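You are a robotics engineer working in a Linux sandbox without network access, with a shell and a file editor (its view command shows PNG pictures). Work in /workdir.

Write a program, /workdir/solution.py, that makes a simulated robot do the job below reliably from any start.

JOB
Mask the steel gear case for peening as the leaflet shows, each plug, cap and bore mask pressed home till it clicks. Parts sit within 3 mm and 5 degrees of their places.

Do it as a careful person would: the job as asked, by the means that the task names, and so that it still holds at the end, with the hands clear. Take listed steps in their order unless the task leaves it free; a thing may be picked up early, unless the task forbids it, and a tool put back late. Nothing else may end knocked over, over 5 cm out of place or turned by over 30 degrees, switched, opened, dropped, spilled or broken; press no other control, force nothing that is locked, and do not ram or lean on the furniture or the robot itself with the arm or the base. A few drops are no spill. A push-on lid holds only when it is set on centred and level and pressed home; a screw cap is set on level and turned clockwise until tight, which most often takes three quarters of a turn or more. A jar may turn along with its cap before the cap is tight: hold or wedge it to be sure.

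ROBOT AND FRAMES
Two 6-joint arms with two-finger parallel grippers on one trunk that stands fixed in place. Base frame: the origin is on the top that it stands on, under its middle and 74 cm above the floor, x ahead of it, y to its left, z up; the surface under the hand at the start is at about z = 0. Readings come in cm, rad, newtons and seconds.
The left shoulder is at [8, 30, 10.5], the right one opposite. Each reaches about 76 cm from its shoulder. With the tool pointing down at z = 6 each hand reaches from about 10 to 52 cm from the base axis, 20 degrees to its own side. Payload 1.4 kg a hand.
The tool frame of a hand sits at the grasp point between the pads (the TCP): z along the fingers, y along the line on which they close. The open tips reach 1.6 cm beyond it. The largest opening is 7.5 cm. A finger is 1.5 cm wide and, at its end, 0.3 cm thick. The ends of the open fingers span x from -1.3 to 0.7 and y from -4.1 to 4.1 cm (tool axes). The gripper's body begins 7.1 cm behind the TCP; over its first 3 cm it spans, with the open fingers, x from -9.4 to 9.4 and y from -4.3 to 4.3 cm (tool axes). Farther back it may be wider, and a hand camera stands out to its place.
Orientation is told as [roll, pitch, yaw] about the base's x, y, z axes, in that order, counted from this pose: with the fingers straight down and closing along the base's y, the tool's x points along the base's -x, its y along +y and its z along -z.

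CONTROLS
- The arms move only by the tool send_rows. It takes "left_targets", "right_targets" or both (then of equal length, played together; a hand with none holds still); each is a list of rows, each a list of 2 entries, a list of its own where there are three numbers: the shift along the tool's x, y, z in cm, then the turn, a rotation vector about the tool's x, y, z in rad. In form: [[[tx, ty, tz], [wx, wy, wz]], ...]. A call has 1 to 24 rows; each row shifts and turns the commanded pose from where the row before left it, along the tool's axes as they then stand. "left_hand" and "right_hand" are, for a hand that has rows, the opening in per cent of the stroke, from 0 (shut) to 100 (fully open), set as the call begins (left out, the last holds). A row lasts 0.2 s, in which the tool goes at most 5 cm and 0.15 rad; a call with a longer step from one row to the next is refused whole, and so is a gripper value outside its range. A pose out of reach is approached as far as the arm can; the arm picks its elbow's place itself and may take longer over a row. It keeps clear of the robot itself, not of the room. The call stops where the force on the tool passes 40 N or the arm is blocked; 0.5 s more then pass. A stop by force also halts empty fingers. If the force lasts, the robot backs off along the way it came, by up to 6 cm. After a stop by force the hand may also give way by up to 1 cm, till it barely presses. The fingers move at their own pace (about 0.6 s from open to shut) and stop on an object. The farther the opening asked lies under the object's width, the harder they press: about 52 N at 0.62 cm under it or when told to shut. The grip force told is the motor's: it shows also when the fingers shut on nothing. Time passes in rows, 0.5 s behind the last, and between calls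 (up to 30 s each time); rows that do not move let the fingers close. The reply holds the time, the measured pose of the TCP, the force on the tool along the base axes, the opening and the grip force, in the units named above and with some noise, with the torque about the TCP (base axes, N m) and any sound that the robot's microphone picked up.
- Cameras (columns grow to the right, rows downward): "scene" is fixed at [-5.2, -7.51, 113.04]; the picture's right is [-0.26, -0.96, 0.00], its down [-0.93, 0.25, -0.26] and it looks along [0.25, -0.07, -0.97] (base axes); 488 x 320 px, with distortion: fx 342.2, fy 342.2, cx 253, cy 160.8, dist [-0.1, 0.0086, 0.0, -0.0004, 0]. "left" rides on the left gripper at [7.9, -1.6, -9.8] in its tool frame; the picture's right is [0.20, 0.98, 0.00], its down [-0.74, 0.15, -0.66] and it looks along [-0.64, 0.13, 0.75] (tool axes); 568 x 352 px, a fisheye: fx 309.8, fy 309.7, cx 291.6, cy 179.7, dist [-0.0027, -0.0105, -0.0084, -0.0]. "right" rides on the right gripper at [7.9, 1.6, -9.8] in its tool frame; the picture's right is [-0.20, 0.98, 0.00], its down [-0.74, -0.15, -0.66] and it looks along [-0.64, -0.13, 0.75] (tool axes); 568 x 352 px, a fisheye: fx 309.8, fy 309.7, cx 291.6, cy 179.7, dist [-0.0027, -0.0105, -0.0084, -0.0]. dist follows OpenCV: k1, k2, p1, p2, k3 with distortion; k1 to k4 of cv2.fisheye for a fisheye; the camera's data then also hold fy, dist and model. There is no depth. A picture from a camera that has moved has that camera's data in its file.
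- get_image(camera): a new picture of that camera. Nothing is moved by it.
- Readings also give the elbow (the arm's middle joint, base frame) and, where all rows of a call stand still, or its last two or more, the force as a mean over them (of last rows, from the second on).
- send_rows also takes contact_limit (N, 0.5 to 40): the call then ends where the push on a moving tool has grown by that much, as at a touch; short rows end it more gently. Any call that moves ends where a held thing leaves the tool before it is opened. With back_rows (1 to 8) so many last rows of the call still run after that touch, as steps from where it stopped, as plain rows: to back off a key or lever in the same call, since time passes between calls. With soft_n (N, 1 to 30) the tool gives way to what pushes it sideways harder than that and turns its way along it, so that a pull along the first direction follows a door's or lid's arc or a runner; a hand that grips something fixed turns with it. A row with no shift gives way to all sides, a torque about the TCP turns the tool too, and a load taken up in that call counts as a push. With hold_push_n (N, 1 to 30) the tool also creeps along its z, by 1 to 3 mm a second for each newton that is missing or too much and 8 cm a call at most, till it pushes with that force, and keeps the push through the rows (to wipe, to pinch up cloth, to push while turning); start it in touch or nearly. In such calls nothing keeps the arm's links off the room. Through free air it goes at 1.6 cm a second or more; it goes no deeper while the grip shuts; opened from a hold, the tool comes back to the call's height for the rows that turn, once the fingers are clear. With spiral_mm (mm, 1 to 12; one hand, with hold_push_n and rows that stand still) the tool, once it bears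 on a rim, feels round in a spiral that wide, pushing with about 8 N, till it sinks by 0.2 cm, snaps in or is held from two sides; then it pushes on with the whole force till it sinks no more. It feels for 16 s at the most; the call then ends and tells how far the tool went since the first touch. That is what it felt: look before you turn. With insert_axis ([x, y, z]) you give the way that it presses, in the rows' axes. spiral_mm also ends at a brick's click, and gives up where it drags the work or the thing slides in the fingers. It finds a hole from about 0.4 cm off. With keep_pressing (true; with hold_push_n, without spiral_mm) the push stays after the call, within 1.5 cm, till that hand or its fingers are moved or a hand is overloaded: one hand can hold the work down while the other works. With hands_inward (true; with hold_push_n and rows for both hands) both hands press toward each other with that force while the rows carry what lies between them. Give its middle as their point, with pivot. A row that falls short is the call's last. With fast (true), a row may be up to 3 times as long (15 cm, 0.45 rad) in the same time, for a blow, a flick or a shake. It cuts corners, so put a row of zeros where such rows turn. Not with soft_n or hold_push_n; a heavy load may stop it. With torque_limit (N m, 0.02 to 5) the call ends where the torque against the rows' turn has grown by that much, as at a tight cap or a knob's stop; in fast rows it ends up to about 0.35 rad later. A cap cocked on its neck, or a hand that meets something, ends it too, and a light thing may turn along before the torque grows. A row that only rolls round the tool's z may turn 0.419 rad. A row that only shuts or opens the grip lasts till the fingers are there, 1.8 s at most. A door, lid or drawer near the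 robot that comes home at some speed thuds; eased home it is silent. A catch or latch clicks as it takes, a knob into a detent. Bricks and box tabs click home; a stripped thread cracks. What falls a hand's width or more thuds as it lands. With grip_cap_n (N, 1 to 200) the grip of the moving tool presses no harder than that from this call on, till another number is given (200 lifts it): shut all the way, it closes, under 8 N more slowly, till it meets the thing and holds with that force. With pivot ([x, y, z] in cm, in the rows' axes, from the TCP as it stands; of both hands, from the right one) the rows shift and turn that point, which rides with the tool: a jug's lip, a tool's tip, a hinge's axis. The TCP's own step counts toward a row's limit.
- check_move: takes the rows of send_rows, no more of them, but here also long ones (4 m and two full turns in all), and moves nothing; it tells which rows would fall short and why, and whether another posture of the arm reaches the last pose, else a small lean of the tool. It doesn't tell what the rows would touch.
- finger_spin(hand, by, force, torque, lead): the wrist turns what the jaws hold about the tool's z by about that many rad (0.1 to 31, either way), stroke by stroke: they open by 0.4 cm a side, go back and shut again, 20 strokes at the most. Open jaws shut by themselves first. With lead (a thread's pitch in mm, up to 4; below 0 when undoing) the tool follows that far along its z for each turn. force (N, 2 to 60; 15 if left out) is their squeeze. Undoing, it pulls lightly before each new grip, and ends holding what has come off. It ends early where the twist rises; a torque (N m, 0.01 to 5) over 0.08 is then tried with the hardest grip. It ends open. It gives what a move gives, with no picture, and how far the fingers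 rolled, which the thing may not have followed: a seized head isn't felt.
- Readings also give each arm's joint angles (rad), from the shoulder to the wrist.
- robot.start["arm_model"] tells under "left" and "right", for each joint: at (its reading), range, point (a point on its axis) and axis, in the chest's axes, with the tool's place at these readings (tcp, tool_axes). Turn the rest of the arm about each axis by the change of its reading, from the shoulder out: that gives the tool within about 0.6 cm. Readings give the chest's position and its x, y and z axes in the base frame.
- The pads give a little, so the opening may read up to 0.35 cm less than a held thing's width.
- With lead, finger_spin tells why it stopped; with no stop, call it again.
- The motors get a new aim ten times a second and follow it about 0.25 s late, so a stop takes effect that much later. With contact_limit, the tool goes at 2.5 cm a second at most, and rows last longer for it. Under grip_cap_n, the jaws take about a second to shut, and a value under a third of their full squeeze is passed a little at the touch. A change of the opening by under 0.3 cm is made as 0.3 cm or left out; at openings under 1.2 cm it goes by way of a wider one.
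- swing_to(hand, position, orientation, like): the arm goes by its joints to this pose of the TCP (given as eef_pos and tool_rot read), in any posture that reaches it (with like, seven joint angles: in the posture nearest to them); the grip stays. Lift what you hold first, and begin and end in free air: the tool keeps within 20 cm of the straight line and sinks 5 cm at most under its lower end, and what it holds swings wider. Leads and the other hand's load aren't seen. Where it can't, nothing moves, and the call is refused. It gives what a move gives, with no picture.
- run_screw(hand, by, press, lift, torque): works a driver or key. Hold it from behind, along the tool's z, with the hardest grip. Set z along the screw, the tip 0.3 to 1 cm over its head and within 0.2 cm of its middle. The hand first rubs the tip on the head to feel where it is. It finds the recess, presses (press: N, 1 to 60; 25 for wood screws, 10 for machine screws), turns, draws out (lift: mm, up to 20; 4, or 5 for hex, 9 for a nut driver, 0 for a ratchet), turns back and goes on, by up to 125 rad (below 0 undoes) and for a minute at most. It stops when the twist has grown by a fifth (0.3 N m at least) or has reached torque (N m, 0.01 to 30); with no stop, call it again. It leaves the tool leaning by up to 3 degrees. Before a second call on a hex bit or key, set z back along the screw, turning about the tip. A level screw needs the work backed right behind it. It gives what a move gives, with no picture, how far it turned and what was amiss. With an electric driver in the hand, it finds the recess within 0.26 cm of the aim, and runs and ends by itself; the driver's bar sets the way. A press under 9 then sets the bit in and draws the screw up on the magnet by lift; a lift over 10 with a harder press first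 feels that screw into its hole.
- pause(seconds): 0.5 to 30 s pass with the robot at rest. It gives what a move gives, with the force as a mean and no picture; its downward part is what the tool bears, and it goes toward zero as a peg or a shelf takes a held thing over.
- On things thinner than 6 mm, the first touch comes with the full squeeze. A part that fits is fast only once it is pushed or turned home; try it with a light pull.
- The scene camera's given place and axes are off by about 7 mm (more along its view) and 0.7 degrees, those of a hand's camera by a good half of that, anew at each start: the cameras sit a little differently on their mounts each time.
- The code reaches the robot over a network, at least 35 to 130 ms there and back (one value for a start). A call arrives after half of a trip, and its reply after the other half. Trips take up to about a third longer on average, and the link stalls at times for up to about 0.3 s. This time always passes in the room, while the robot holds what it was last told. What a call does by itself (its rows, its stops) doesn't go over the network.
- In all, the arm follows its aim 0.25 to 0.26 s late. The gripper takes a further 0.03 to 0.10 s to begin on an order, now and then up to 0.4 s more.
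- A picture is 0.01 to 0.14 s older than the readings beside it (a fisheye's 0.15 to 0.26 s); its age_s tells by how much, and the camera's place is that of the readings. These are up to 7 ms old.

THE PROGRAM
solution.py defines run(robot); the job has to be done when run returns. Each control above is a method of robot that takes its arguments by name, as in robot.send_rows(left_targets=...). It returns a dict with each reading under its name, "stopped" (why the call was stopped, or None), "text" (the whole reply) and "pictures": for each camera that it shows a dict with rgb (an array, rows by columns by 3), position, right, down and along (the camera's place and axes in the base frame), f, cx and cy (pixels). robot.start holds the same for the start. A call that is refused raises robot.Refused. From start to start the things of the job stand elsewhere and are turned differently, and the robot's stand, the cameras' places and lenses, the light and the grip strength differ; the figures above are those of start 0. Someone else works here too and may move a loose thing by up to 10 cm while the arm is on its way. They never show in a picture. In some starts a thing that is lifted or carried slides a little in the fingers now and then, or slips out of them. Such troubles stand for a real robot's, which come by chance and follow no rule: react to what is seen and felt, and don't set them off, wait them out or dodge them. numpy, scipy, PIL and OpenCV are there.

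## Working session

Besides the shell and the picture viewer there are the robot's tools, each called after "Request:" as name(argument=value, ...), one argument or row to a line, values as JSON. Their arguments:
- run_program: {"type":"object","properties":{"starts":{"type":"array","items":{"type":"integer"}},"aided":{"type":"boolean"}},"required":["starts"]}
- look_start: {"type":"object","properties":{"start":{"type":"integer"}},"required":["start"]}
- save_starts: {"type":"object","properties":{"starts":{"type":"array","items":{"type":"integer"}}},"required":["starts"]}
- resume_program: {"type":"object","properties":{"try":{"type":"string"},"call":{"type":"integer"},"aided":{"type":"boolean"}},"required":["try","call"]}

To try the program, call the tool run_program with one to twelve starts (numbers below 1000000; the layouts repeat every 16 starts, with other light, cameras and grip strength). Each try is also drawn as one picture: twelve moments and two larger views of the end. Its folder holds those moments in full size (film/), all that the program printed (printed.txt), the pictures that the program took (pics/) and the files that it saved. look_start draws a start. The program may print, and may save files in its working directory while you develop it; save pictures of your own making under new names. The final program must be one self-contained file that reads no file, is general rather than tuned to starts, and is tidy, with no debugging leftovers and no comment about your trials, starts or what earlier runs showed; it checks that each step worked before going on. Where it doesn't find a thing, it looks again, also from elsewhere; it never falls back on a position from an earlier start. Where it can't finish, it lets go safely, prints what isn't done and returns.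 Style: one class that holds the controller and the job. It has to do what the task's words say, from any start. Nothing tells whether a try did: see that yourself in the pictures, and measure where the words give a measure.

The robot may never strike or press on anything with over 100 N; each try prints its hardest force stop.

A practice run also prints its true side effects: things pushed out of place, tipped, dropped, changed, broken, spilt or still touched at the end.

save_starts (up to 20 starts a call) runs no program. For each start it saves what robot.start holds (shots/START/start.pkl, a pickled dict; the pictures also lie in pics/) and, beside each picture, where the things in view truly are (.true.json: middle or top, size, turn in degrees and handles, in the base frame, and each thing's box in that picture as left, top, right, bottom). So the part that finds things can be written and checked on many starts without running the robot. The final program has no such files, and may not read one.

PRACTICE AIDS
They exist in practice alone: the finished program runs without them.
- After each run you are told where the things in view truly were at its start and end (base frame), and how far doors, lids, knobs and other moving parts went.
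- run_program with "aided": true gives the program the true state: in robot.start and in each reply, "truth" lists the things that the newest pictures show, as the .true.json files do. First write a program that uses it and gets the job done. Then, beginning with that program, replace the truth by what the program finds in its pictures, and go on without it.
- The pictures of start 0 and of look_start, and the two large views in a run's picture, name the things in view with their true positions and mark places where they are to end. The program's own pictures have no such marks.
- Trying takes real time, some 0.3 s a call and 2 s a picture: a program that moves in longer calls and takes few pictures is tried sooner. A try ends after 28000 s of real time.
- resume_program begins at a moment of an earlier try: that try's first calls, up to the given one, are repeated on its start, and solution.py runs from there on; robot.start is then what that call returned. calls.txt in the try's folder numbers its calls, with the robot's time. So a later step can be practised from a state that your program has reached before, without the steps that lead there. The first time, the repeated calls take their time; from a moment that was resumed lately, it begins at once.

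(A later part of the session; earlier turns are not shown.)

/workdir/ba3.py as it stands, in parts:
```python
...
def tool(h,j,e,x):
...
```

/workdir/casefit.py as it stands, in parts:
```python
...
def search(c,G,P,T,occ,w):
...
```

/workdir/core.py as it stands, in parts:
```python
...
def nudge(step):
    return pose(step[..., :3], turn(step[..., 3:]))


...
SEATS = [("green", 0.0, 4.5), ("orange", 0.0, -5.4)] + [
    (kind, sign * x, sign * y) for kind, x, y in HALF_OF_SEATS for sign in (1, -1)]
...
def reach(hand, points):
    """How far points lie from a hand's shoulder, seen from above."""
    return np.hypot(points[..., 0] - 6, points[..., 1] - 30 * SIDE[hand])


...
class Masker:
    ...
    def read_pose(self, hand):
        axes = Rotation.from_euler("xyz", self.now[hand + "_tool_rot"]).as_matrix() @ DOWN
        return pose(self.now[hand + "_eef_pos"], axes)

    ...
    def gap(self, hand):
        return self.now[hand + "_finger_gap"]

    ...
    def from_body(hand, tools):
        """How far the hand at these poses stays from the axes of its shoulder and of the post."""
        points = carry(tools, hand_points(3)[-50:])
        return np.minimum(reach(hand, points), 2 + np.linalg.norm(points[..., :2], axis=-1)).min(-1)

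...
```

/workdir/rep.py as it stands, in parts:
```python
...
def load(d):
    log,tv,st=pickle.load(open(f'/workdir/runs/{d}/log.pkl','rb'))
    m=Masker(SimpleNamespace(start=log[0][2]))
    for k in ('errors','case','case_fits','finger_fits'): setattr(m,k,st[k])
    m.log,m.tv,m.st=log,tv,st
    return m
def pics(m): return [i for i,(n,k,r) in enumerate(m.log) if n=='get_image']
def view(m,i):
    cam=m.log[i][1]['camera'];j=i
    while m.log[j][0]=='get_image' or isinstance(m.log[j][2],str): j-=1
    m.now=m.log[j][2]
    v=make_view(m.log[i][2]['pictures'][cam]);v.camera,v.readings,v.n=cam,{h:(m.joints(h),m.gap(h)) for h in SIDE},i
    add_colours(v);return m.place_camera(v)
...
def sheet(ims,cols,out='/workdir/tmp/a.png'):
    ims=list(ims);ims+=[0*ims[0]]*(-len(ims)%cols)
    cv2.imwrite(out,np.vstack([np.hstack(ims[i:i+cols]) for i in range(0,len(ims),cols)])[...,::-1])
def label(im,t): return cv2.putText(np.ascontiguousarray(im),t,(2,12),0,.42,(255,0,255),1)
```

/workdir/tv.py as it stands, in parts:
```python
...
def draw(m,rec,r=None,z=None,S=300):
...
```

View /workdir/tmp/a.png

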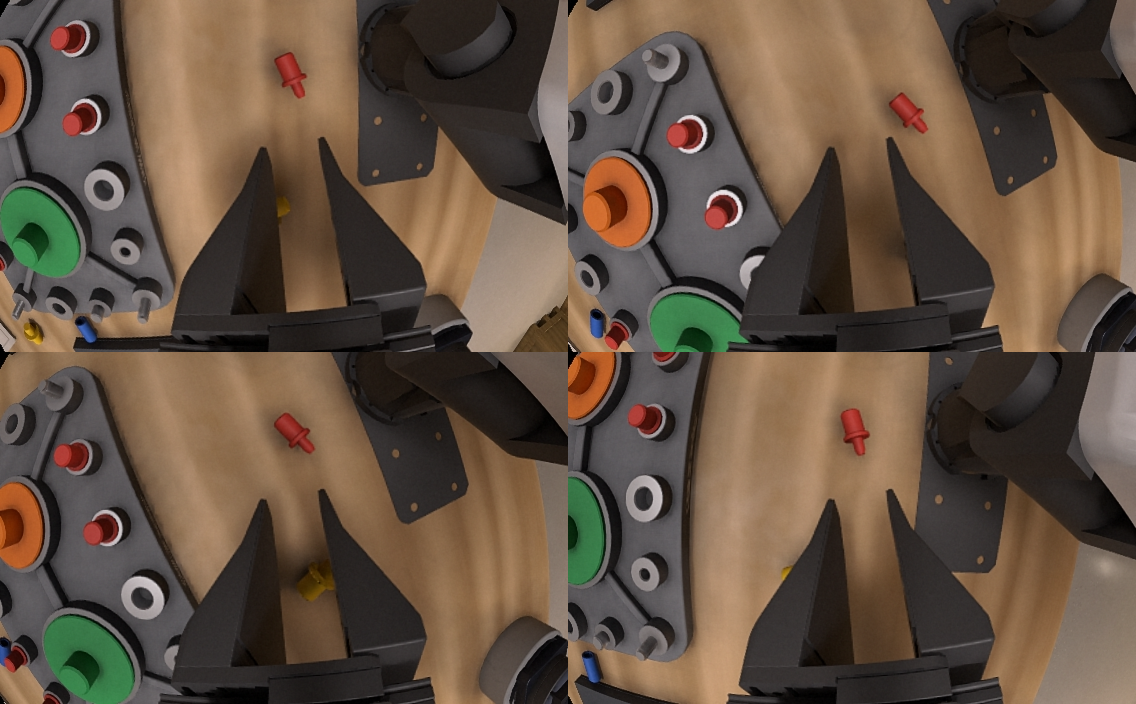

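```bash
cd /workdir; cat > q.py <<'E'
from rep import *
import re
m=load('016_start19'); rows=[]
for i,(n,k,r) in enumerate(m.log):
    if n not in('check_move','get_image') and not isinstance(r,str): m.now=r
    if n=='check_move' and 'right_targets' in k:
        T=m.read_pose('right')
        for t,w in k['right_targets']: T=T@nudge(np.r_[t,w])
        if reach('right',T[:3,3])<13:
            g=re.search(r'turned by (\[.*?\])',r['text']); s=re.search(r'short by ([\d.]+)',r['text'])
            rows.append((round(float(m.from_body('right',T)),1),T[:3,3].round(1).tolist(),T[:3,2].round(2).tolist(),T[:3,0].round(1).tolist(),r['right_finger_gap'] if 'right_finger_gap' in r else m.gap('right'),s and s.group(1),g and g.group(1)))
rows=sorted(rows,key=lambda r:-r[0]); last=None
for r in rows:
    if r[0]!=last: print(r)
    last=r[0]
print(len(rows))
E
python3 q.py; cat x4.py | head -40
```

```text
(8.8, [18.4, -27.3, 6.3], [-0.32, -0.41, -0.86], [-0.1, -0.9, 0.5], 2.34, None, None)
(6.8, [14.8, -23.2, 6.3], [-0.16, -0.49, -0.86], [0.2, -0.9, 0.5], 2.34, None, None)
(6.7, [14.3, -24.6, 7.5], [-0.15, -0.3, -0.94], [0.3, -0.9, 0.2], 2.34, None, None)
(6.5, [14.9, -25.0, 7.5], [-0.2, -0.27, -0.94], [0.2, -1.0, 0.2], 2.34, None, None)
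(6.4, [13.3, -23.1, 6.3], [-0.07, -0.51, -0.86], [0.3, -0.8, 0.5], 2.34, None, None)
(6.3, [15.5, -25.2, 7.4], [-0.25, -0.23, -0.94], [-0.0, -1.0, 0.2], 2.34, None, None)
(6.2, [16.0, -24.1, 6.3], [-0.32, -0.4, -0.86], [-0.1, -0.9, 0.5], 2.34, None, None)
(6.1, [16.7, -24.7, 6.3], [-0.38, -0.34, -0.86], [-0.3, -0.8, 0.5], 2.34, None, None)
(5.8, [17.4, -25.9, 6.6], [-0.37, -0.24, -0.9], [-0.8, -0.4, 0.4], 2.34, None, None)
(5.7, [16.9, -25.2, 6.6], [-0.32, -0.3, -0.9], [-0.7, -0.5, 0.4], 2.34, None, None)
(5.6, [16.5, -26.4, 7.4], [-0.31, -0.12, -0.94], [-0.3, -0.9, 0.2], 2.34, None, None)
(5.5, [16.5, -26.4, 7.4], [-0.31, -0.12, -0.94], [-0.3, -0.9, 0.2], 2.34, None, None)
(5.3, [13.5, -27.2, 1.9], [-0.27, 0.03, -0.96], [0.3, -1.0, -0.1], 2.34, '0.4', '[-0.227, 0.122, 0.07]')
(5.2, [13.5, -27.3, 1.9], [-0.27, 0.03, -0.96], [0.3, -1.0, -0.1], 2.34, '1.6', '[-0.227, 0.122, 0.07]')
(5.1, [13.6, -27.6, 1.9], [-0.3, 0.14, -0.94], [0.2, -1.0, -0.2], 2.34, '1.3', '[-0.209, 0.122, 0.087]')
(4.9, [13.3, -27.0, 1.8], [-0.23, -0.07, -0.97], [0.3, -1.0, 0.0], 2.34, '1.7', '[-0.07, 0.244, 0.0]')
(4.8, [13.3, -27.0, 1.7], [-0.23, -0.07, -0.97], [0.3, -1.0, 0.0], 2.34, '1.8', '[-0.07, 0.244, 0.0]')
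(4.7, [13.1, -26.7, 1.6], [-0.2, -0.19, -0.96], [0.3, -0.9, 0.1], 2.34, '1.2', '[-0.087, 0.244, -0.035]')
(4.6, [13.1, -26.7, 1.6], [-0.2, -0.19, -0.96], [0.3, -0.9, 0.1], 2.34, '1.3', '[-0.07, 0.244, -0.035]')
(2.8, [14.7, -23.7, 6.6], [-0.12, -0.43, -0.9], [-0.4, -0.8, 0.4], 2.34, None, None)
284
CASES=[('blue',17.9,-29.1,133),('red',7.9,9.8,-12),('red',10.9,-41.9,-175),('red',16.4,-34.6,-34),('red',15.8,-27.7,-83),('yellow',11.1,-4.2,71),('yellow',16.6,28.2,62),('red',10.4,7.6,-175),('yellow',8.1,-.3,-45),('white',15.4,-31.8,None),('red',9.4,-4.2,164),('yellow',15.9,-30.1,113),('red',15.3,-27.4,-120),('orange',7.7,-9.5,None),('yellow',14.2,-23.4,-79),('yellow',12.4,5.7,-102),('orange',17,-24.2,None),('yellow',14,-34.2,-87),('yellow',8,4.6,136),('yellow',15.6,-34.1,-141)]
def run_probe(s):
    s.bare[:] = True; s.case = pose([32.5, -25, 0]); s.map_bench()
    for h in SIDE: s.park(h); s.set_gap(h, 3.0)
    for kind, x, y, yaw in CASES:
        out = []
        for a in ([0] if yaw is None else [yaw, yaw + 90]):
            P = pose(axes=turn(UP * np.radians(a)) @ turn([0, 0 if yaw is None else PARTS[kind].lying, 0]))
            P = shifted(P, ([x, y, 0] - middle(P, kind)) * [1, 1, 0] - UP * underside(P, kind))
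            n = s.robot.n
            try: p = Masker.plan_pick(s, loose_part(kind, middle(P, kind), 1, P)); out.append(f"{p.hand} {p.use} asks {s.robot.n - n} lean {np.arccos(-p.tool[2,2]):.2f}")
            except RuntimeError as e: out.append(f"NONE asks {s.robot.n - n}")
        print(kind, x, y, out, [s.aim_at(h, middle(P, kind), 19, 0) is not None for h in SIDE])
Dev.run = run_probe
```

```bash
cd /workdir; awk '/^\[/{c=substr($1,2)+0} c>=1298 && c<=1362' runs/016_start27/notes.txt | cut -c1-170 | grep -v "track.*0.15\|evidence\|back_off\|fetch" | head -30; grep -E "pressed|seated|dipped" runs/016_start27/notes.txt | tail -24 | cut -c1-150; cat > q.py <<'E'
from rep import *
m=load('016_start27')
for i in range(1304,1316):
    n,k,r=m.log[i]
    if n=='send_rows':
        m.now=r; h='left' if 'left_targets' in k else 'right'; print(i,h,len(k[h+'_targets']),r['stopped'],m.tool(h)[:3,3],r[h+'_ft_force'],r[h+'_finger_gap'])
P=[i for i in pics(m) if 1300<i<1360]; print(P)
sheet([label(view(m,i).rgb.copy(),str(i)) for i in P[:2]+P[-2:]],2)
E
python3 q.py
```

```text
[1300 t=1778 real=2847] examine ('blue', array([33.94, 31.6 ,  0.68]))
   track 1304 blue 0.1 share 1.00 hits 65 sq 1.00 moved [0.   0.   0.03] turn 0 mid [34.11 31.75  0.73] tilt 91
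[1304 t=1782 real=2853] pick ('blue', array([34.11, 31.75,  0.73]))
   plan left move 2.26 z [ 0.  0. -1.]
   track 1308 blue 0.1 share 0.99 hits 75 sq 1.00 moved [ 0.03  0.01 -0.05] turn 0 mid [34.19 31.61  0.66] tilt 92
   plan left move 2.26 z [ 0.  0. -1.]
!! the fingers do not get down to a blue cap
[1312 t=1791 real=2864] examine ('blue', array([34.19, 31.61,  0.66]))
   track 1315 blue 0.1 share 0.98 hits 63 sq 1.00 moved [-0.01  0.01 -0.06] turn 0 mid [34.11 31.7   0.7 ] tilt 87
[1315 t=1793 real=2869] pick ('blue', array([34.11, 31.7 ,  0.7 ]))
   plan left move 2.26 z [ 0.  0. -1.]
   track 1318 blue 0.1 share 1.00 hits 74 sq 1.00 moved [ 0.03  0.01 -0.05] turn 2 mid [34.16 31.58  0.69] tilt 94
   plan left move 2.26 z [ 0.12  0.   -0.99]
   reply 1320 send_rows stopped in row 2 (left hand): the force on the tool changed by as much as was asked; the commanded pose now lies on the row's line, as far along a
!! the fingers do not get down to a blue cap
[1321 t=1800 real=2877] examine ('blue', array([34.16, 31.58,  0.69]))
   track 1324 blue 0.1 share 0.97 hits 62 sq 1.00 moved [-0.01  0.01  0.06] turn 0 mid [34.28 31.55  0.75] tilt 90
[1324 t=1802 real=2882] pick ('blue', array([34.28, 31.55,  0.75]))
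   plan left move 2.26 z [ 0.37  0.01 -0.93]
   track 1328 blue 0.1 share 0.94 hits 65 sq 1.00 moved [ 0.04  0.   -0.04] turn 2 mid [33.85 31.66  0.67] tilt 94
   plan left move 2.26 z [-0.12 -0.   -0.99]
   track 1331 blue 0.1 share 1.00 hits 75 sq 1.00 moved [ 0.02  0.01 -0.05] turn 1 mid [34.11 31.66  0.69] tilt 94
   plan left move 2.26 z [ 0.12  0.   -0.99]
   reply 1333 send_rows stopped in row 2 (left hand): the force on the tool changed by as much as was asked; the commanded pose now lies on the row's line, as far along a
!! the fingers do not get down to a blue cap
[1334 t=1813 real=2897] examine ('blue', array([34.11, 31.66,  0.69]))
   track 1337 blue 0.1 share 0.98 hits 63 sq 1.00 moved [ 0.02  0.01 -0.08] turn 1 mid [34.13 31.74  0.7 ] tilt 87
[1337 t=1816 real=2902] pick ('blue', array([34.13, 31.74,  0.7 ]))
   plan left move 2.26 z [ 0.  0. -1.]
   track 1340 blue 0.1 share 0.99 hits 74 sq 1.00 moved [ 0.04  0.01 -0.07] turn 1 mid [34.18 31.62  0.64] tilt 93
   dipped True [-0.01 -0.01 -1.71] F [-0.4, 0.6, 0.3] 1.24
   pressed True calls 2 [ 0.03 -0.01 -2.05] F [-0.12, 0.17, 12.6] [-0.4, 0.1, 16.6] 1.18
   seated True 13 14
   dipped False [-0.15 -0.02 -0.36] F [0.2, 0.6, 7.6] 1.04
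   dipped False [-0.13 -0.03 -0.22] F [0.1, 0.4, 6.5] 1.04
   dipped True [-0.14 -0.12 -0.73] F [-1.3, 1.3, 2.9] 1.24
   pressed False calls 8 [ 0.33 -0.16 -2.98] F None [-5.6, 4.4, 31.4] 1.18
   dipped True [ 0.39  0.04 -0.79] F [0.0, -1.3, 2.2] 1.22
   seated True 12 15
   dipped True [ 0.15  0.04 -1.1 ] F [-1.3, -1.7, 1.1] 1.24
   pressed True calls 3 [ 0.29  0.19 -2.06] F [0.7, 0.44, 18.77] [-0.1, -0.6, 21.4] 1.19
   seated True 3 16
   dipped False [ 0.05 -0.01 -0.39] F [-5.5, -4.7, 1.9] 1.54
   dipped False [ 0.2   0.02 -0.35] F [-1.0, -0.5, 4.8] 1.46
   dipped False [ 0.23 -0.01 -0.04] F [0.2, -2.0, 4.8] 1.46
   dipped False [ 0.2  -0.02 -0.2 ] F [-1.3, 1.8, 4.5] 1.46
   dipped False [ 0.25  0.01 -0.15] F [-0.7, 1.3, 5.3] 1.46
   dipped False [ 0.2   0.02 -0.29] F [-2.3, -2.1, 2.7] 1.46
   dipped True [ 0.1  -0.02 -0.54] F [-1.6, -2.2, 3.3] 1.46
   pressed True calls 4 [ 0.35 -0.02 -1.4 ] F [-6.9, -0.26, 25.86] [-7.7, -2.5, 26.9] 1.43
   seated True 14 17
   dipped True [-0.08 -0.03 -0.58] F [0.5, -0.2, 7.6] 1.45
   pressed True calls 7 [ 0.44 -0.06 -1.88] F None [-1.3, 3.2, 37.2] 1.43
   seated True 15 18
1305 left 1 None [33.36 35.46  7.59] [1.0, 1.4, -0.7] 2.22
1309 left 2 None [34.17 31.69  3.23] [1.1, 0.4, 4.1] 2.22
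1310 left 2 None [34.16 31.67  3.14] [1.7, -0.2, 16.5] 2.22
1311 left 3 None [34.03 31.68  4.47] [-0.8, 0.0, -2.5] 2.22
1312 left 2 None [34.3  31.72  6.79] [3.8, 0.5, 0.1] 2.22
[1304, 1308, 1315, 1318, 1324, 1328, 1331, 1337, 1340, 1346, 1349, 1356, 1359]
```

View /workdir/tmp/a.png

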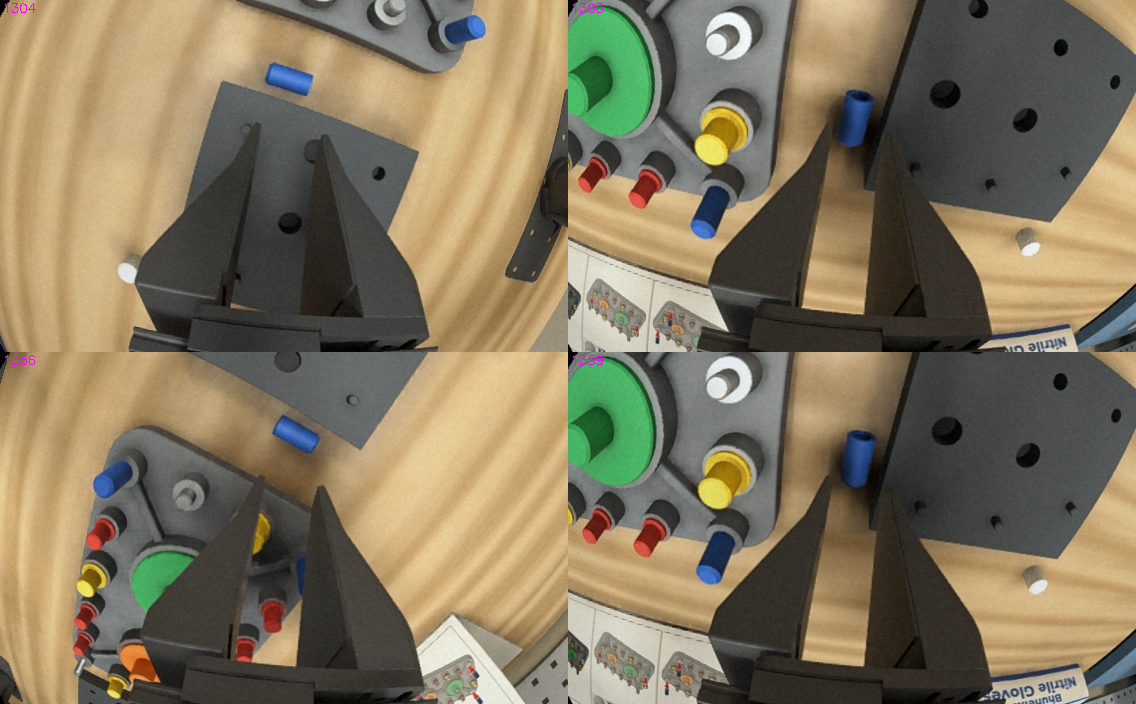

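```bash
cd /workdir; n=$(grep -n "seated True 12 15" runs/016_start27/notes.txt | cut -d: -f1); sed -n "$((n-48)),$((n))p" runs/016_start27/notes.txt | cut -c1-175 | grep -v "track\|   case"; python3 -c "
from core import *
print(SEATS[12],SEATS[13],SEATS[3],SEATS[2])"; grep -h "^case" runs/016_start27/notes.txt | cut -c1-40
```

```text
   held foot [ 0.69 -0.01  2.71] axis [-0.2  -0.02 -0.98]
   mouth 1252 foot-mouth [-0.12 -0.09  1.04] way 0.049 tilt [1.46 1.67]
   lower 2.64 foot-mouth [-0.05 -0.02 -0.14] F [-1.3, 0.2, 6.6]
   dipped True [-0.14 -0.12 -0.73] F [-1.3, 1.3, 2.9] 1.24
   pressed False calls 8 [ 0.33 -0.16 -2.98] F None [-5.6, 4.4, 31.4] 1.18
   reply 1264 send_rows None ['heard: snap']
   lower -2.88 foot-mouth [ 0.   -0.13 -1.91] F [3.7, -3.5, -3.2]
   trim 4 0.168 -> 0.101
   held foot [0.58 0.01 2.83] axis [-0.11 -0.04 -0.99]
   mouth 1272 foot-mouth [ 0.13 -0.04 -1.74] way 0.230 tilt [ 4.59 -1.22]
   reply 1273 send_rows None ['heard: pop']
   trim 3 0.299 -> 0.033
   held foot [0.69 0.02 3.19] axis [-0.02 -0.07 -1.  ]
   mouth 1278 foot-mouth [0.14 0.04 3.63] way 0.272 tilt [7.78 0.23]
   trim 4 0.226 -> 0.050
   held foot [0.68 0.02 3.18] axis [-0.03 -0.06 -1.  ]
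   mouth 1285 foot-mouth [-0.02  0.03  0.93] way 0.104 tilt [0.74 1.2 ]
   trim 2 0.096 -> 0.038
   held foot [0.69 0.02 3.18] axis [-0.03 -0.06 -1.  ]
   mouth 1289 foot-mouth [ 0.08 -0.04  0.94] way 0.161 tilt [0.11 1.5 ]
   trim 2 0.062 -> 0.017
   held foot [0.69 0.02 3.18] axis [-0.03 -0.06 -1.  ]
   mouth 1293 foot-mouth [ 0.01 -0.05  0.85] way 0.087 tilt [0.25 1.41]
   lower 2.45 foot-mouth [ 0.26 -0.02 -0.34] F [-1.1, 0.7, 1.2]
   dipped True [ 0.39  0.04 -0.79] F [0.0, -1.3, 2.2] 1.22
   seated True 12 15
('blue', 6.4, -11.0) ('blue', -6.4, 11.0) ('blue', -6.4, -11.0) ('blue', 6.4, 11.0)
case [32.61 14.12  0.  ] [('blue', [34.0
```

```bash
cd /workdir; cat > st.py <<'E'
import re,sys,glob,collections
S=collections.defaultdict(list)
for f in sorted(glob.glob(f'runs/{sys.argv[1]}_start*/notes.txt')):
    kind=None;cur=None
    for l in open(f):
        m=re.match(r'\[(\d+) .*\] (\w+) ?(\w+)?',l)
        if m:
            if cur is not None: S[kind].append(f.split('start')[1].split('/')[0]+':'+cur); cur=None
            if m[2]=='fetch': kind=m[3]
            if m[2]=='fit': cur=''
        if cur is not None:
            if 'dipped False' in l: cur+='.'
            if 'dipped True' in l: cur+='d'
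            if 'pressed False' in l: cur+='x'
            if 'pressed True' in l: cur+='P'
            if "'heard: pop" in l: cur+='^'
            if l.startswith('!!'): cur+='!'
    if cur is not None: S[kind].append(f.split('start')[1].split('/')[0]+':'+cur)
for k,v in S.items():
    c=collections.Counter(x.split(':')[1] for x in v)
    print(k,'dP:',c['dP'],'d:',c['d'],' '.join(x for x in v if x.split(':')[1] not in('dP','d')))
E
python3 st.py 016; awk '/^\[/{c=substr($1,2)+0} c>=1140 && c<=1296' runs/016_start26/notes.txt | cut -c1-140 | grep -v "track.*0.15\|   case\|trim\|lower" | head -70
```

```text
green dP: 7 d: 0 27:! 29:!
orange dP: 7 d: 0 
red dP: 29 d: 7 22:dxdxdxdxdxdxdx! 22:! 22:!
yellow dP: 18 d: 1 18:.dP
blue dP: 12 d: 0 26:.dP 27:..dx^d 29:.dP 29:.dxdP
white dP: 2 d: 0 26:dxdxdxdxdxdxdx! 26:dxdxdxdxdxdxdx! 26:dxdP 26:..dP 27:......dP
[1145 t=1531 real=2489] fit left
   track 1148 white 0.03 share 0.66 hits 19 sq 0.79 moved [ 0.   -0.02  0.  ] turn 0 mid [30.05 15.46  7.36] tilt 0
   held foot [-0.15  0.05  2.12] axis [ 0.02 -0.1  -0.99]
   mouth 1148 foot-mouth [-0.1   0.06  2.3 ] way 0.294 tilt [12.9  -5.12]
   track 1151 white 0.03 share 0.73 hits 33 sq 1.00 moved [ 0. -0.  0.] turn 1 mid [30.35 15.39  5.84] tilt 2
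   held foot [-0.14  0.15  2.24] axis [-0.15 -0.2  -0.97]
   mouth 1151 foot-mouth [-0.16 -0.01  0.71] way 0.054 tilt [-7.75 -5.51]
   track 1158 white 0.03 share 0.64 hits 27 sq 1.00 moved [-0.   -0.03 -0.01] turn 0 mid [30.35 15.44  5.91] tilt 2
   held foot [-0.2   0.11  2.21] axis [-0.01 -0.15 -0.99]
   mouth 1158 foot-mouth [-0.21 -0.02  1.03] way 0.053 tilt [9.72 4.09]
   track 1165 white 0.03 share 0.81 hits 34 sq 1.00 moved [ 0.    0.01 -0.  ] turn 0 mid [30.36 15.41  5.59] tilt 1
   held foot [-0.21  0.12  2.21] axis [-0.01 -0.15 -0.99]
   mouth 1165 foot-mouth [-0.2  -0.    0.62] way 0.097 tilt [1.38 0.04]
   track 1169 white 0.03 share 0.81 hits 34 sq 1.00 moved [ 0.    0.02 -0.  ] turn 0 mid [30.3  15.33  5.6 ] tilt 1
   held foot [-0.2   0.12  2.21] axis [-0.01 -0.14 -0.99]
   mouth 1169 foot-mouth [-0.14 -0.06  0.66] way 0.020 tilt [1.23 0.3 ]
   dipped True [-0.18  0.06 -0.53] F [1.7, 1.2, 7.5] 1.55
   reply 1178 send_rows stopped in row 2 (left hand): the force on the tool passed its limit at 41 N (the readings are from after the stop);
   pressed False calls 7 [-0.06  0.01 -0.75] F None [-0.5, 1.4, 5.1] 1.49
   track 1188 white 0.03 share 0.88 hits 37 sq 1.00 moved [0.02 0.02 0.01] turn 0 mid [30.31 15.3   6.13] tilt 2
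   held foot [-0.22  0.13  2.2 ] axis [-0.01 -0.14 -0.99]
   mouth 1188 foot-mouth [-0.18 -0.06  1.2 ] way 0.035 tilt [1.67 0.45]
   dipped True [-0.12  0.08 -0.57] F [0.5, 0.8, 6.8] 1.55
   reply 1197 send_rows stopped in row 2 (left hand): the force on the tool passed its limit at 41 N (the readings are from after the stop);
   pressed False calls 7 [ 0.11  0.   -0.99] F None [-1.0, 1.0, 6.2] 1.49
   track 1205 white 0.03 share 0.77 hits 33 sq 1.00 moved [ 0.09 -0.01  0.07] turn 0 mid [30.35 15.28  5.95] tilt 1
   held foot [-0.3   0.1   2.14] axis [-0.01 -0.16 -0.99]
   mouth 1205 foot-mouth [-0.21 -0.07  1.02] way 0.034 tilt [ 1.33 -0.21]
   dipped True [ 0.05  0.01 -0.79] F [0.9, -0.8, 4.2] 1.55
   reply 1214 send_rows stopped in row 2 (left hand): the force on the tool passed its limit at 42 N (the readings are from after the stop);
   pressed False calls 7 [ 0.07 -0.01 -0.94] F None [0.1, 0.8, 5.7] 1.49
   track 1223 white 0.03 share 0.85 hits 34 sq 1.00 moved [ 0.11 -0.01  0.08] turn 0 mid [30.25 15.38  5.79] tilt 3
   held foot [-0.31  0.09  2.13] axis [-0.01 -0.15 -0.99]
   mouth 1223 foot-mouth [-0.09 -0.09  0.82] way 0.067 tilt [2.33 2.09]
   dipped True [ 0.05 -0.03 -0.83] F [-1.5, 1.7, 5.9] 1.52
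   reply 1231 send_rows stopped in row 2 (left hand): the force on the tool passed its limit at 42 N (the readings are from after the stop);
   pressed False calls 7 [ 0.09 -0.12 -0.99] F None [0.2, 1.3, 4.5] 1.49
   track 1239 white 0.03 share 0.85 hits 35 sq 1.00 moved [ 0.11 -0.02  0.09] turn 1 mid [30.47 15.33  6.11] tilt 2
   held foot [-0.32  0.08  2.13] axis [-0.01 -0.16 -0.99]
   mouth 1239 foot-mouth [-0.34 -0.07  1.16] way 0.141 tilt [1.52 0.76]
   dipped True [-0.01  0.05 -0.81] F [-3.0, 1.0, 3.1] 1.52
   reply 1247 send_rows stopped in row 2 (left hand): the force on the tool passed its limit at 42 N (the readings are from after the stop);
   pressed False calls 7 [ 0.06 -0.05 -0.98] F None [-0.6, 1.8, 6.2] 1.49
   track 1257 white 0.03 share 0.80 hits 33 sq 1.00 moved [ 0.12 -0.03  0.1 ] turn 1 mid [30.45 15.38  6.37] tilt 2
   held foot [-0.32  0.07  2.12] axis [-0.01 -0.16 -0.99]
   mouth 1257 foot-mouth [-0.27 -0.09  1.35] way 0.048 tilt [1.93 0.67]
   track 1264 white 0.03 share 0.76 hits 32 sq 1.00 moved [ 0.11 -0.03  0.09] turn 0 mid [30.32 15.58  5.29] tilt 2
   held foot [-0.32  0.07  2.13] axis [-0.01 -0.15 -0.99]
   mouth 1264 foot-mouth [-0.14  0.11  0.36] way 0.160 tilt [1.3 1. ]
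   track 1267 white 0.03 share 0.70 hits 30 sq 1.00 moved [ 0.12 -0.04  0.09] turn 0 mid [30.26 15.48  5.33] tilt 1
   held foot [-0.31  0.05  2.12] axis [-0.01 -0.16 -0.99]
   mouth 1267 foot-mouth [-0.07  0.05  0.36] way 0.087 tilt [0.71 1.11]
   dipped True [ 0.04  0.06 -0.8 ] F [-1.9, -0.8, 3.6] 1.52
   reply 1275 send_rows stopped in row 2 (left hand): the force on the tool passed its limit at 42 N (the readings are from after the stop);
   pressed False calls 7 [ 0.12 -0.14 -1.  ] F None [0.0, 0.6, 5.9] 1.49
   track 1285 white 0.03 share 0.72 hits 31 sq 1.00 moved [ 0.14 -0.05  0.11] turn 0 mid [30.36 15.19  6.08] tilt 2
   held foot [-0.34  0.04  2.11] axis [-0.01 -0.15 -0.99]
   mouth 1285 foot-mouth [-0.22 -0.19  1.14] way 0.106 tilt [1.41 0.8 ]
   dipped True [-0.01  0.04 -0.84] F [-2.3, -0.1, 2.4] 1.52
   reply 1293 send_rows stopped in row 2 (left hand): the force on the tool passed its limit at 42 N (the readings are from after the stop);
   pressed False calls 7 [ 0.04 -0.08 -0.94] F None [-0.4, 0.4, 4.4] 1.49
!! the white cap does not go into its seat
[1296 t=1835 real=3116] back_off
```

```bash
cd /workdir; cat tv.py; awk '/^\[/{c=substr($1,2)+0} c>=1125 && c<=1145' runs/016_start26/notes.txt | cut -c1-140 | grep -v "   case\|trim\|lower" | head -24;  python3 tv.py 016_start26 1148 1151 1158 1169 1205 1285 1300 1304 1311 1318
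```

```text
"""tv.py run sel... : draws tracked parts (blue = guess, magenta = fit); sel = kind or call numbers"""
from rep import *
def draw(m,rec,r=None,z=None,S=300):
    n,kind,vp,guess,fit,share,hands,spread,span,sq=rec
    v=view(m,n);v.pose=vp;v.hands=hands
    c=project(v,middle(guess if fit is None else fit,kind));d=np.linalg.norm(middle(guess,kind)-vp[:3,3])
    r=int(310/d*max(PARTS[kind].radius*1.35,2.0));z=S/(2*r)
    M=np.array([[z,0,-z*(c[0]-r)],[0,z,-z*(c[1]-r)]],float);im=cv2.warpAffine(v.rgb,M,(S,S),flags=cv2.INTER_CUBIC)
    for P,col in((guess,(0,255,255)),(fit,(255,0,255))):
        if P is None: continue
        pts,_=outline(v,np.linalg.inv(vp)@P,PARTS[kind].shape,sq)
        for u in project(v,carry(P,pts))@M[:,:2].T+M[:,2]: cv2.circle(im,tuple(int(round(x)) for x in u),1 if col[0] else 0,col,-1)
    return label(im,f'{n} {kind} {share or 0:.2f}')
if __name__=='__main__':
    ims=[]
    for a in sys.argv[1:]:
        if os.path.isdir('runs/'+a): m=load(a);continue
        R=[r for r in m.tv if r[1]==a or str(r[0])==a];best={}
        for r in R:
            if r[0] not in best or (r[5] or 0)>(best[r[0]][5] or 0): best[r[0]]=r
        ims+=[draw(m,r) for r in best.values()]
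    sheet(ims[:25],5)
[1131 t=1515 real=2467] fetch white
[1131 t=1515 real=2467] examine ('white', array([38.21, 27.08,  1.6 ]))
   track 1137 white 0.15 share 1.00 hits 44 sq 1.00 moved [ 0.03 -0.01  0.04] turn 2 mid [37.49 26.54  2.54] tilt 2
   track 1137 white 0.15 share 1.00 hits 45 sq 1.00 moved [-0.03 -0.09  0.  ] turn 8 mid [37.44 26.48  2.5 ] tilt 172
   track 1137 white 0.15 share 0.74 hits 32 sq 1.00 moved [-0.02 -0.07  0.08] turn 1 mid [37.29 26.22  0.98] tilt 1
   track 1137 white 0.15 share 0.33 hits 17 sq 1.00 moved [ 0.14 -0.11  0.03] turn 6 mid [37.4  26.11  0.83] tilt 95
   evidence 2.0 axis [-0.    0.04  1.  ]
   track 1137 white 0.1 share 1.00 hits 44 sq 1.00 moved [-0.04 -0.06  0.03] turn 6 mid [37.45 26.48  2.56] tilt 8
[1137 t=1520 real=2476] pick ('white', array([37.45, 26.48,  2.56]))
   plan left fit 2.9 z [ 0.17 -0.14 -0.98]
   track 1141 white 0.15 share 0.97 hits 58 sq 1.00 moved [ 0.09  0.14 -0.1 ] turn 10 mid [37.54 26.62  2.45] tilt 8
   evidence 2.0 axis [-0.11  0.09  0.99]
   track 1141 white 0.1 share 0.97 hits 58 sq 1.00 moved [ 0.03 -0.01 -0.04] turn 3 mid [37.45 26.68  2.56] tilt 11
   plan left fit 2.9 z [ 0.31 -0.25 -0.92]
   settle 0 [ 0.05  0.08 -0.02]
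   shut left 1.16 9.8 [0.06 0.   1.99]
[1145 t=1531 real=2489] fit left
   track 1148 white 0.03 share 0.66 hits 19 sq 0.79 moved [ 0.   -0.02  0.  ] turn 0 mid [30.05 15.46  7.36] tilt 0
   track 1148 white 0.15 share 0.85 hits 28 sq 0.79 moved [ 0.03 -0.05 -0.11] turn 14 mid [30.08 15.43  7.25] tilt 14
   track 1148 white 0.15 share 0.80 hits 28 sq 0.79 moved [ 0.02 -0.05 -0.02] turn 6 mid [29.95 15.42  7.34] tilt 18
   track 1148 white 0.15 share 0.79 hits 33 sq 0.79 moved [-0.01 -0.08 -0.12] turn 2 mid [30.16 15.39  7.2 ] tilt 19
   held foot [-0.15  0.05  2.12] axis [ 0.02 -0.1  -0.99]
   mouth 1148 foot-mouth [-0.1   0.06  2.3 ] way 0.294 tilt [12.9  -5.12]
   track 1151 white 0.03 share 0.73 hits 33 sq 1.00 moved [ 0. -0.  0.] turn 1 mid [30.35 15.39  5.84] tilt 2
```

View /workdir/tmp/a.png

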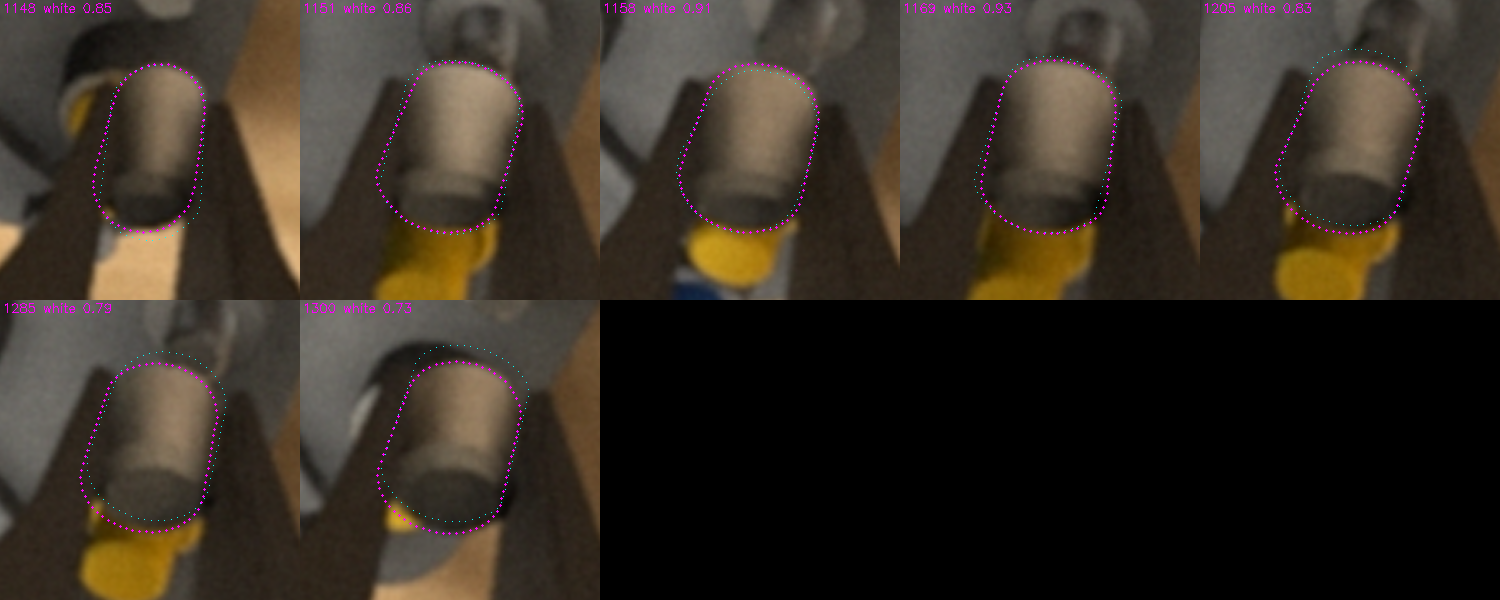

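```bash
cd /workdir; awk '/^\[/{c=substr($1,2)+0} c>=350 && c<=384' runs/016_start22/notes.txt | cut -c1-140 | grep -v "   case\|trim\|lower\|reply" | grep -v "track.*red 0.15.*xx" | head -44;  awk '/^\[/{c=substr($1,2)+0} c>=492 && c<=560' runs/016_start22/notes.txt | cut -c1-140 | grep -v "   case\|trim\|lower\|reply"| head -20
```

```text
[351 t=486 real=736] put_down right
[358 t=495 real=749] fetch red
[358 t=495 real=749] pick ('red', array([22.  , 14.  ,  0.77]))
   plan left pass 2.5 z [ 0.  0. -1.]
   track 364 red 0.15 share 1.00 hits 70 sq 1.00 moved [-0.14 -0.18 -0.23] turn 1 mid [21.86 13.82  0.54] tilt 96
   track 364 red 0.1 share 1.00 hits 70 sq 1.00 moved [ 0.07 -0.01 -0.13] turn 0 mid [21.81 13.82  0.65] tilt 96
   plan left pass 2.5 z [ 0.  0. -1.]
   settle 0 [ 0.04 -0.03 -0.04]
   shut left 0.54 13.6 [-0.24  0.    0.61]
[368 t=509 real=766] pass_on left
   track 371 red 0.03 share 1.00 hits 72 sq 1.00 moved [-0.06 -0.09  0.02] turn 1 mid [29.38  4.77  7.73] tilt 45
   held foot [-0.16 -0.    0.68] axis [0.99 0.01 0.11]
   track 377 red 0.25 share 0.91 hits 39 sq 1.00 moved [0.56 0.06 0.1 ] turn 0 mid [29.92  4.83  7.82] tilt 45
   settle 1 [0.04 0.04 0.  ]
   shut right 1.05 13.9 [0.41 0.   2.9 ]
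[384 t=527 real=797] fit right
   track 389 red 0.03 share 0.52 hits 15 sq 0.97 moved [ 0.   -0.02 -0.01] turn 0 mid [ 20.82 -28.25   8.08] tilt 1
   track 389 red 0.15 share 0.66 hits 19 sq 0.97 moved [-0.03 -0.   -0.03] turn 3 mid [ 20.78 -28.24   8.06] tilt 3
   track 389 red 0.15 share 0.48 hits 15 sq 0.97 moved [-0.04 -0.01 -0.02] turn 4 mid [ 20.79 -28.23   8.04] tilt 14
   track 389 red 0.15 share 0.67 hits 20 sq 0.97 moved [-0.04 -0.01 -0.03] turn 19 mid [ 20.77 -28.25   8.08] tilt 3
   held foot [ 0.4  -0.03  2.93] axis [-0.19  0.04 -0.98]
   mouth 389 foot-mouth [-0.01 -0.21  3.65] way 0.818 tilt [1.21 2.53]
   track 393 red 0.03 share 0.63 hits 19 sq 0.97 moved [-0.01  0.   -0.  ] turn 0 mid [ 20.88 -28.09   4.98] tilt 3
   track 393 red 0.15 share 0.63 hits 19 sq 0.97 moved [-0. -0.  0.] turn 1 mid [ 20.88 -28.1    4.99] tilt 3
   track 393 red 0.15 share 0.48 hits 15 sq 0.97 moved [-0.06 -0.   -0.01] turn 12 mid [ 20.85 -28.07   4.94] tilt 23
   track 393 red 0.15 share 0.56 hits 19 sq 0.97 moved [-0.02 -0.01  0.01] turn 17 mid [ 20.85 -28.12   5.03] tilt 3
   held foot [ 0.41 -0.03  2.93] axis [-0.19  0.04 -0.98]
   mouth 393 foot-mouth [-0.23 -0.17  0.56] way 0.028 tilt [2.61 1.52]
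   dipped True [ 0.07  0.09 -0.92] F [-1.3, 0.8, 10.1] 1.09
   pressed False calls 6 [ 0.08  0.06 -0.83] F None [0.7, -0.5, 4.8] 1.02
   track 408 red 0.03 share 0.62 hits 21 sq 1.00 moved [-0.01  0.01 -0.  ] turn 0 mid [ 21.02 -28.1    5.24] tilt 3
   track 408 red 0.15 share 0.65 hits 20 sq 1.00 moved [ 0.    0.01 -0.01] turn 1 mid [ 21.02 -28.09   5.24] tilt 2
   track 408 red 0.15 share 0.45 hits 15 sq 1.00 moved [-0.01 -0.    0.01] turn 6 mid [ 21.03 -28.09   5.22] tilt 17
   track 408 red 0.15 share 0.67 hits 20 sq 1.00 moved [-0.02 -0.    0.  ] turn 17 mid [ 20.99 -28.12   5.29] tilt 2
   held foot [ 0.4  -0.02  2.93] axis [-0.19  0.04 -0.98]
   mouth 408 foot-mouth [-0.31 -0.28  0.83] way 0.031 tilt [2.29 1.47]
   dipped True [ 0.14  0.09 -0.89] F [-1.3, 1.3, 9.7] 1.09
   pressed False calls 6 [ 0.12  0.05 -0.84] F None [-0.3, 0.8, 5.1] 1.02
   track 422 red 0.03 share 0.69 hits 22 sq 1.00 moved [-0.    0.01  0.  ] turn 0 mid [ 21.07 -28.1    5.37] tilt 2
   track 422 red 0.15 share 0.65 hits 20 sq 1.00 moved [ 0.01  0.01 -0.  ] turn 2 mid [ 21.08 -28.1    5.36] tilt 1
   track 422 red 0.15 share 0.47 hits 16 sq 1.00 moved [ 0.   -0.    0.02] turn 5 mid [ 21.1  -28.09   5.35] tilt 15
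   track 422 red 0.15 share 0.63 hits 19 sq 1.00 moved [-0.02  0.    0.01] turn 16 mid [ 21.04 -28.13   5.41] tilt 1
   held foot [ 0.4  -0.02  2.93] axis [-0.19  0.04 -0.98]
   mouth 422 foot-mouth [-0.34 -0.28  0.96] way 0.006 tilt [1.48 0.79]
[492 t=736 real=1146] fit right
   track 496 red 0.03 share 0.46 hits 13 sq 1.00 moved [0.03 0.08 0.08] turn 1 mid [ 33.25 -32.71   7.97] tilt 1
   track 496 red 0.15 share 0.58 hits 15 sq 1.00 moved [0.04 0.07 0.08] turn 6 mid [ 33.26 -32.72   7.97] tilt 5
   track 496 red 0.15 share 0.52 hits 16 sq 1.00 moved [0.02 0.03 0.06] turn 11 mid [ 33.25 -32.73   7.91] tilt 26
   track 496 red 0.15 share 0.56 hits 14 sq 1.00 moved [0.01 0.03 0.12] turn 22 mid [ 33.23 -32.78   8.05] tilt 4
!! the red plug does not lie in the fingers as it should
[496 t=739 real=1154] back_off
[496 t=739 real=1154] put_down right
[502 t=747 real=1165] fetch red
[502 t=747 real=1165] pick ('red', array([44.  , -4.  ,  1.22]))
   plan right move 2.5 z [ 0.43 -0.21 -0.88]
   track 506 red 0.15 share 0.42 hits 25 sq 1.00 moved [-0.35  0.29 -0.1 ] turn 10 mid [43.65 -3.71  1.12] tilt 50
   track 506 red 0.15 share 1.00 hits 73 sq 1.00 moved [ 0.01 -0.02 -0.02] turn 6 mid [43.47 -3.57  0.75] tilt 98
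   track 506 red 0.15 share 0.70 hits 45 sq 1.00 moved [ 0.06 -0.02 -0.11] turn 14 mid [43.43 -3.6   1.2 ] tilt 118
   track 506 red 0.15 share 0.79 hits 53 sq 1.00 moved [ 0.03 -0.02  0.01] turn 18 mid [43.49 -3.62  1.11] tilt 66
   track 506 red 0.15 share 0.14 hits 7 sq 1.00 moved [ 0.05 -0.05  0.01] turn 2 mid [43.33 -3.62  1.41] tilt 178
   track 506 red 0.1 share 1.00 hits 73 sq 1.00 moved [ 0.    0.   -0.02] turn 0 mid [43.47 -3.57  0.76] tilt 98
   plan right move 2.5 z [ 0.22 -0.12 -0.97]
   shut right 1.05 15.1 [2.25 0.   1.27]
[510 t=757 real=1178] put_down right
```

```bash
cd /workdir; python3 tv.py 016_start22 389 393 408 422 496 548 ; cp tmp/a.png tmp/b.png; awk '/^\[/{c=substr($1,2)+0} c>=384 && c<=491' runs/016_start22/notes.txt | grep -E "reply|dipped|pressed|^\[" | cut -c1-120 | head -24; cat > q.py <<'E'
from rep import *
from tv import draw
ims=[]
for d,ns in (('016_start22',(389,393,422,496,548)),('016_start27',(84,85)),('016_start29',(91,92)),('016_start18',(133,140))):
    m=load(d)
    for n in ns:
        R=[r for r in m.tv if r[0]==n]
        if R: ims.append(draw(m,R[0]))
m=load('016_start22')
v=view(m,393); ims.append(cv2.resize(v.rgb[20:260,150:390],(300,300),interpolation=cv2.INTER_CUBIC))
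sheet(ims,5)
E
python3 q.py
```

```text
[384 t=527 real=797] fit right
   dipped True [ 0.07  0.09 -0.92] F [-1.3, 0.8, 10.1] 1.09
   reply 400 send_rows stopped in row 2 (right hand): the force on the tool passed its limit at 41 N (the readings are f
   pressed False calls 6 [ 0.08  0.06 -0.83] F None [0.7, -0.5, 4.8] 1.02
   dipped True [ 0.14  0.09 -0.89] F [-1.3, 1.3, 9.7] 1.09
   reply 415 send_rows stopped in row 2 (right hand): the force on the tool passed its limit at 41 N (the readings are f
   pressed False calls 6 [ 0.12  0.05 -0.84] F None [-0.3, 0.8, 5.1] 1.02
   dipped True [ 0.1   0.14 -0.84] F [0.6, -1.2, 9.7] 1.09
   reply 429 send_rows stopped in row 2 (right hand): the force on the tool passed its limit at 41 N (the readings are f
   pressed False calls 6 [ 0.1   0.09 -0.81] F None [-0.4, -0.5, 5.3] 1.02
   dipped True [ 0.13  0.11 -0.83] F [-0.6, 0.1, 9.8] 1.09
   reply 445 send_rows stopped in row 2 (right hand): the force on the tool passed its limit at 41 N (the readings are f
   pressed False calls 6 [ 0.1   0.1  -0.79] F None [-1.3, -0.1, 4.4] 1.02
   dipped True [ 0.13  0.18 -0.81] F [0.5, -0.7, 10.1] 1.09
   reply 461 send_rows stopped in row 2 (right hand): the force on the tool passed its limit at 42 N (the readings are f
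   pressed False calls 6 [ 0.17  0.14 -0.75] F None [-0.1, -0.2, 3.4] 1.02
   dipped True [ 0.21  0.15 -0.81] F [-1.2, 0.6, 8.3] 1.09
   reply 475 send_rows stopped in row 2 (right hand): the force on the tool passed its limit at 42 N (the readings are f
   pressed False calls 6 [ 0.22  0.13 -0.75] F None [-1.0, 0.7, 4.3] 1.02
   dipped True [ 0.21  0.11 -0.79] F [1.2, 1.4, 9.9] 1.09
   reply 488 send_rows stopped in row 2 (right hand): the force on the tool passed its limit at 41 N (the readings are f
   pressed False calls 6 [ 0.25  0.15 -0.75] F None [-1.7, 0.3, 4.2] 1.02
[491 t=735 real=1144] back_off
```

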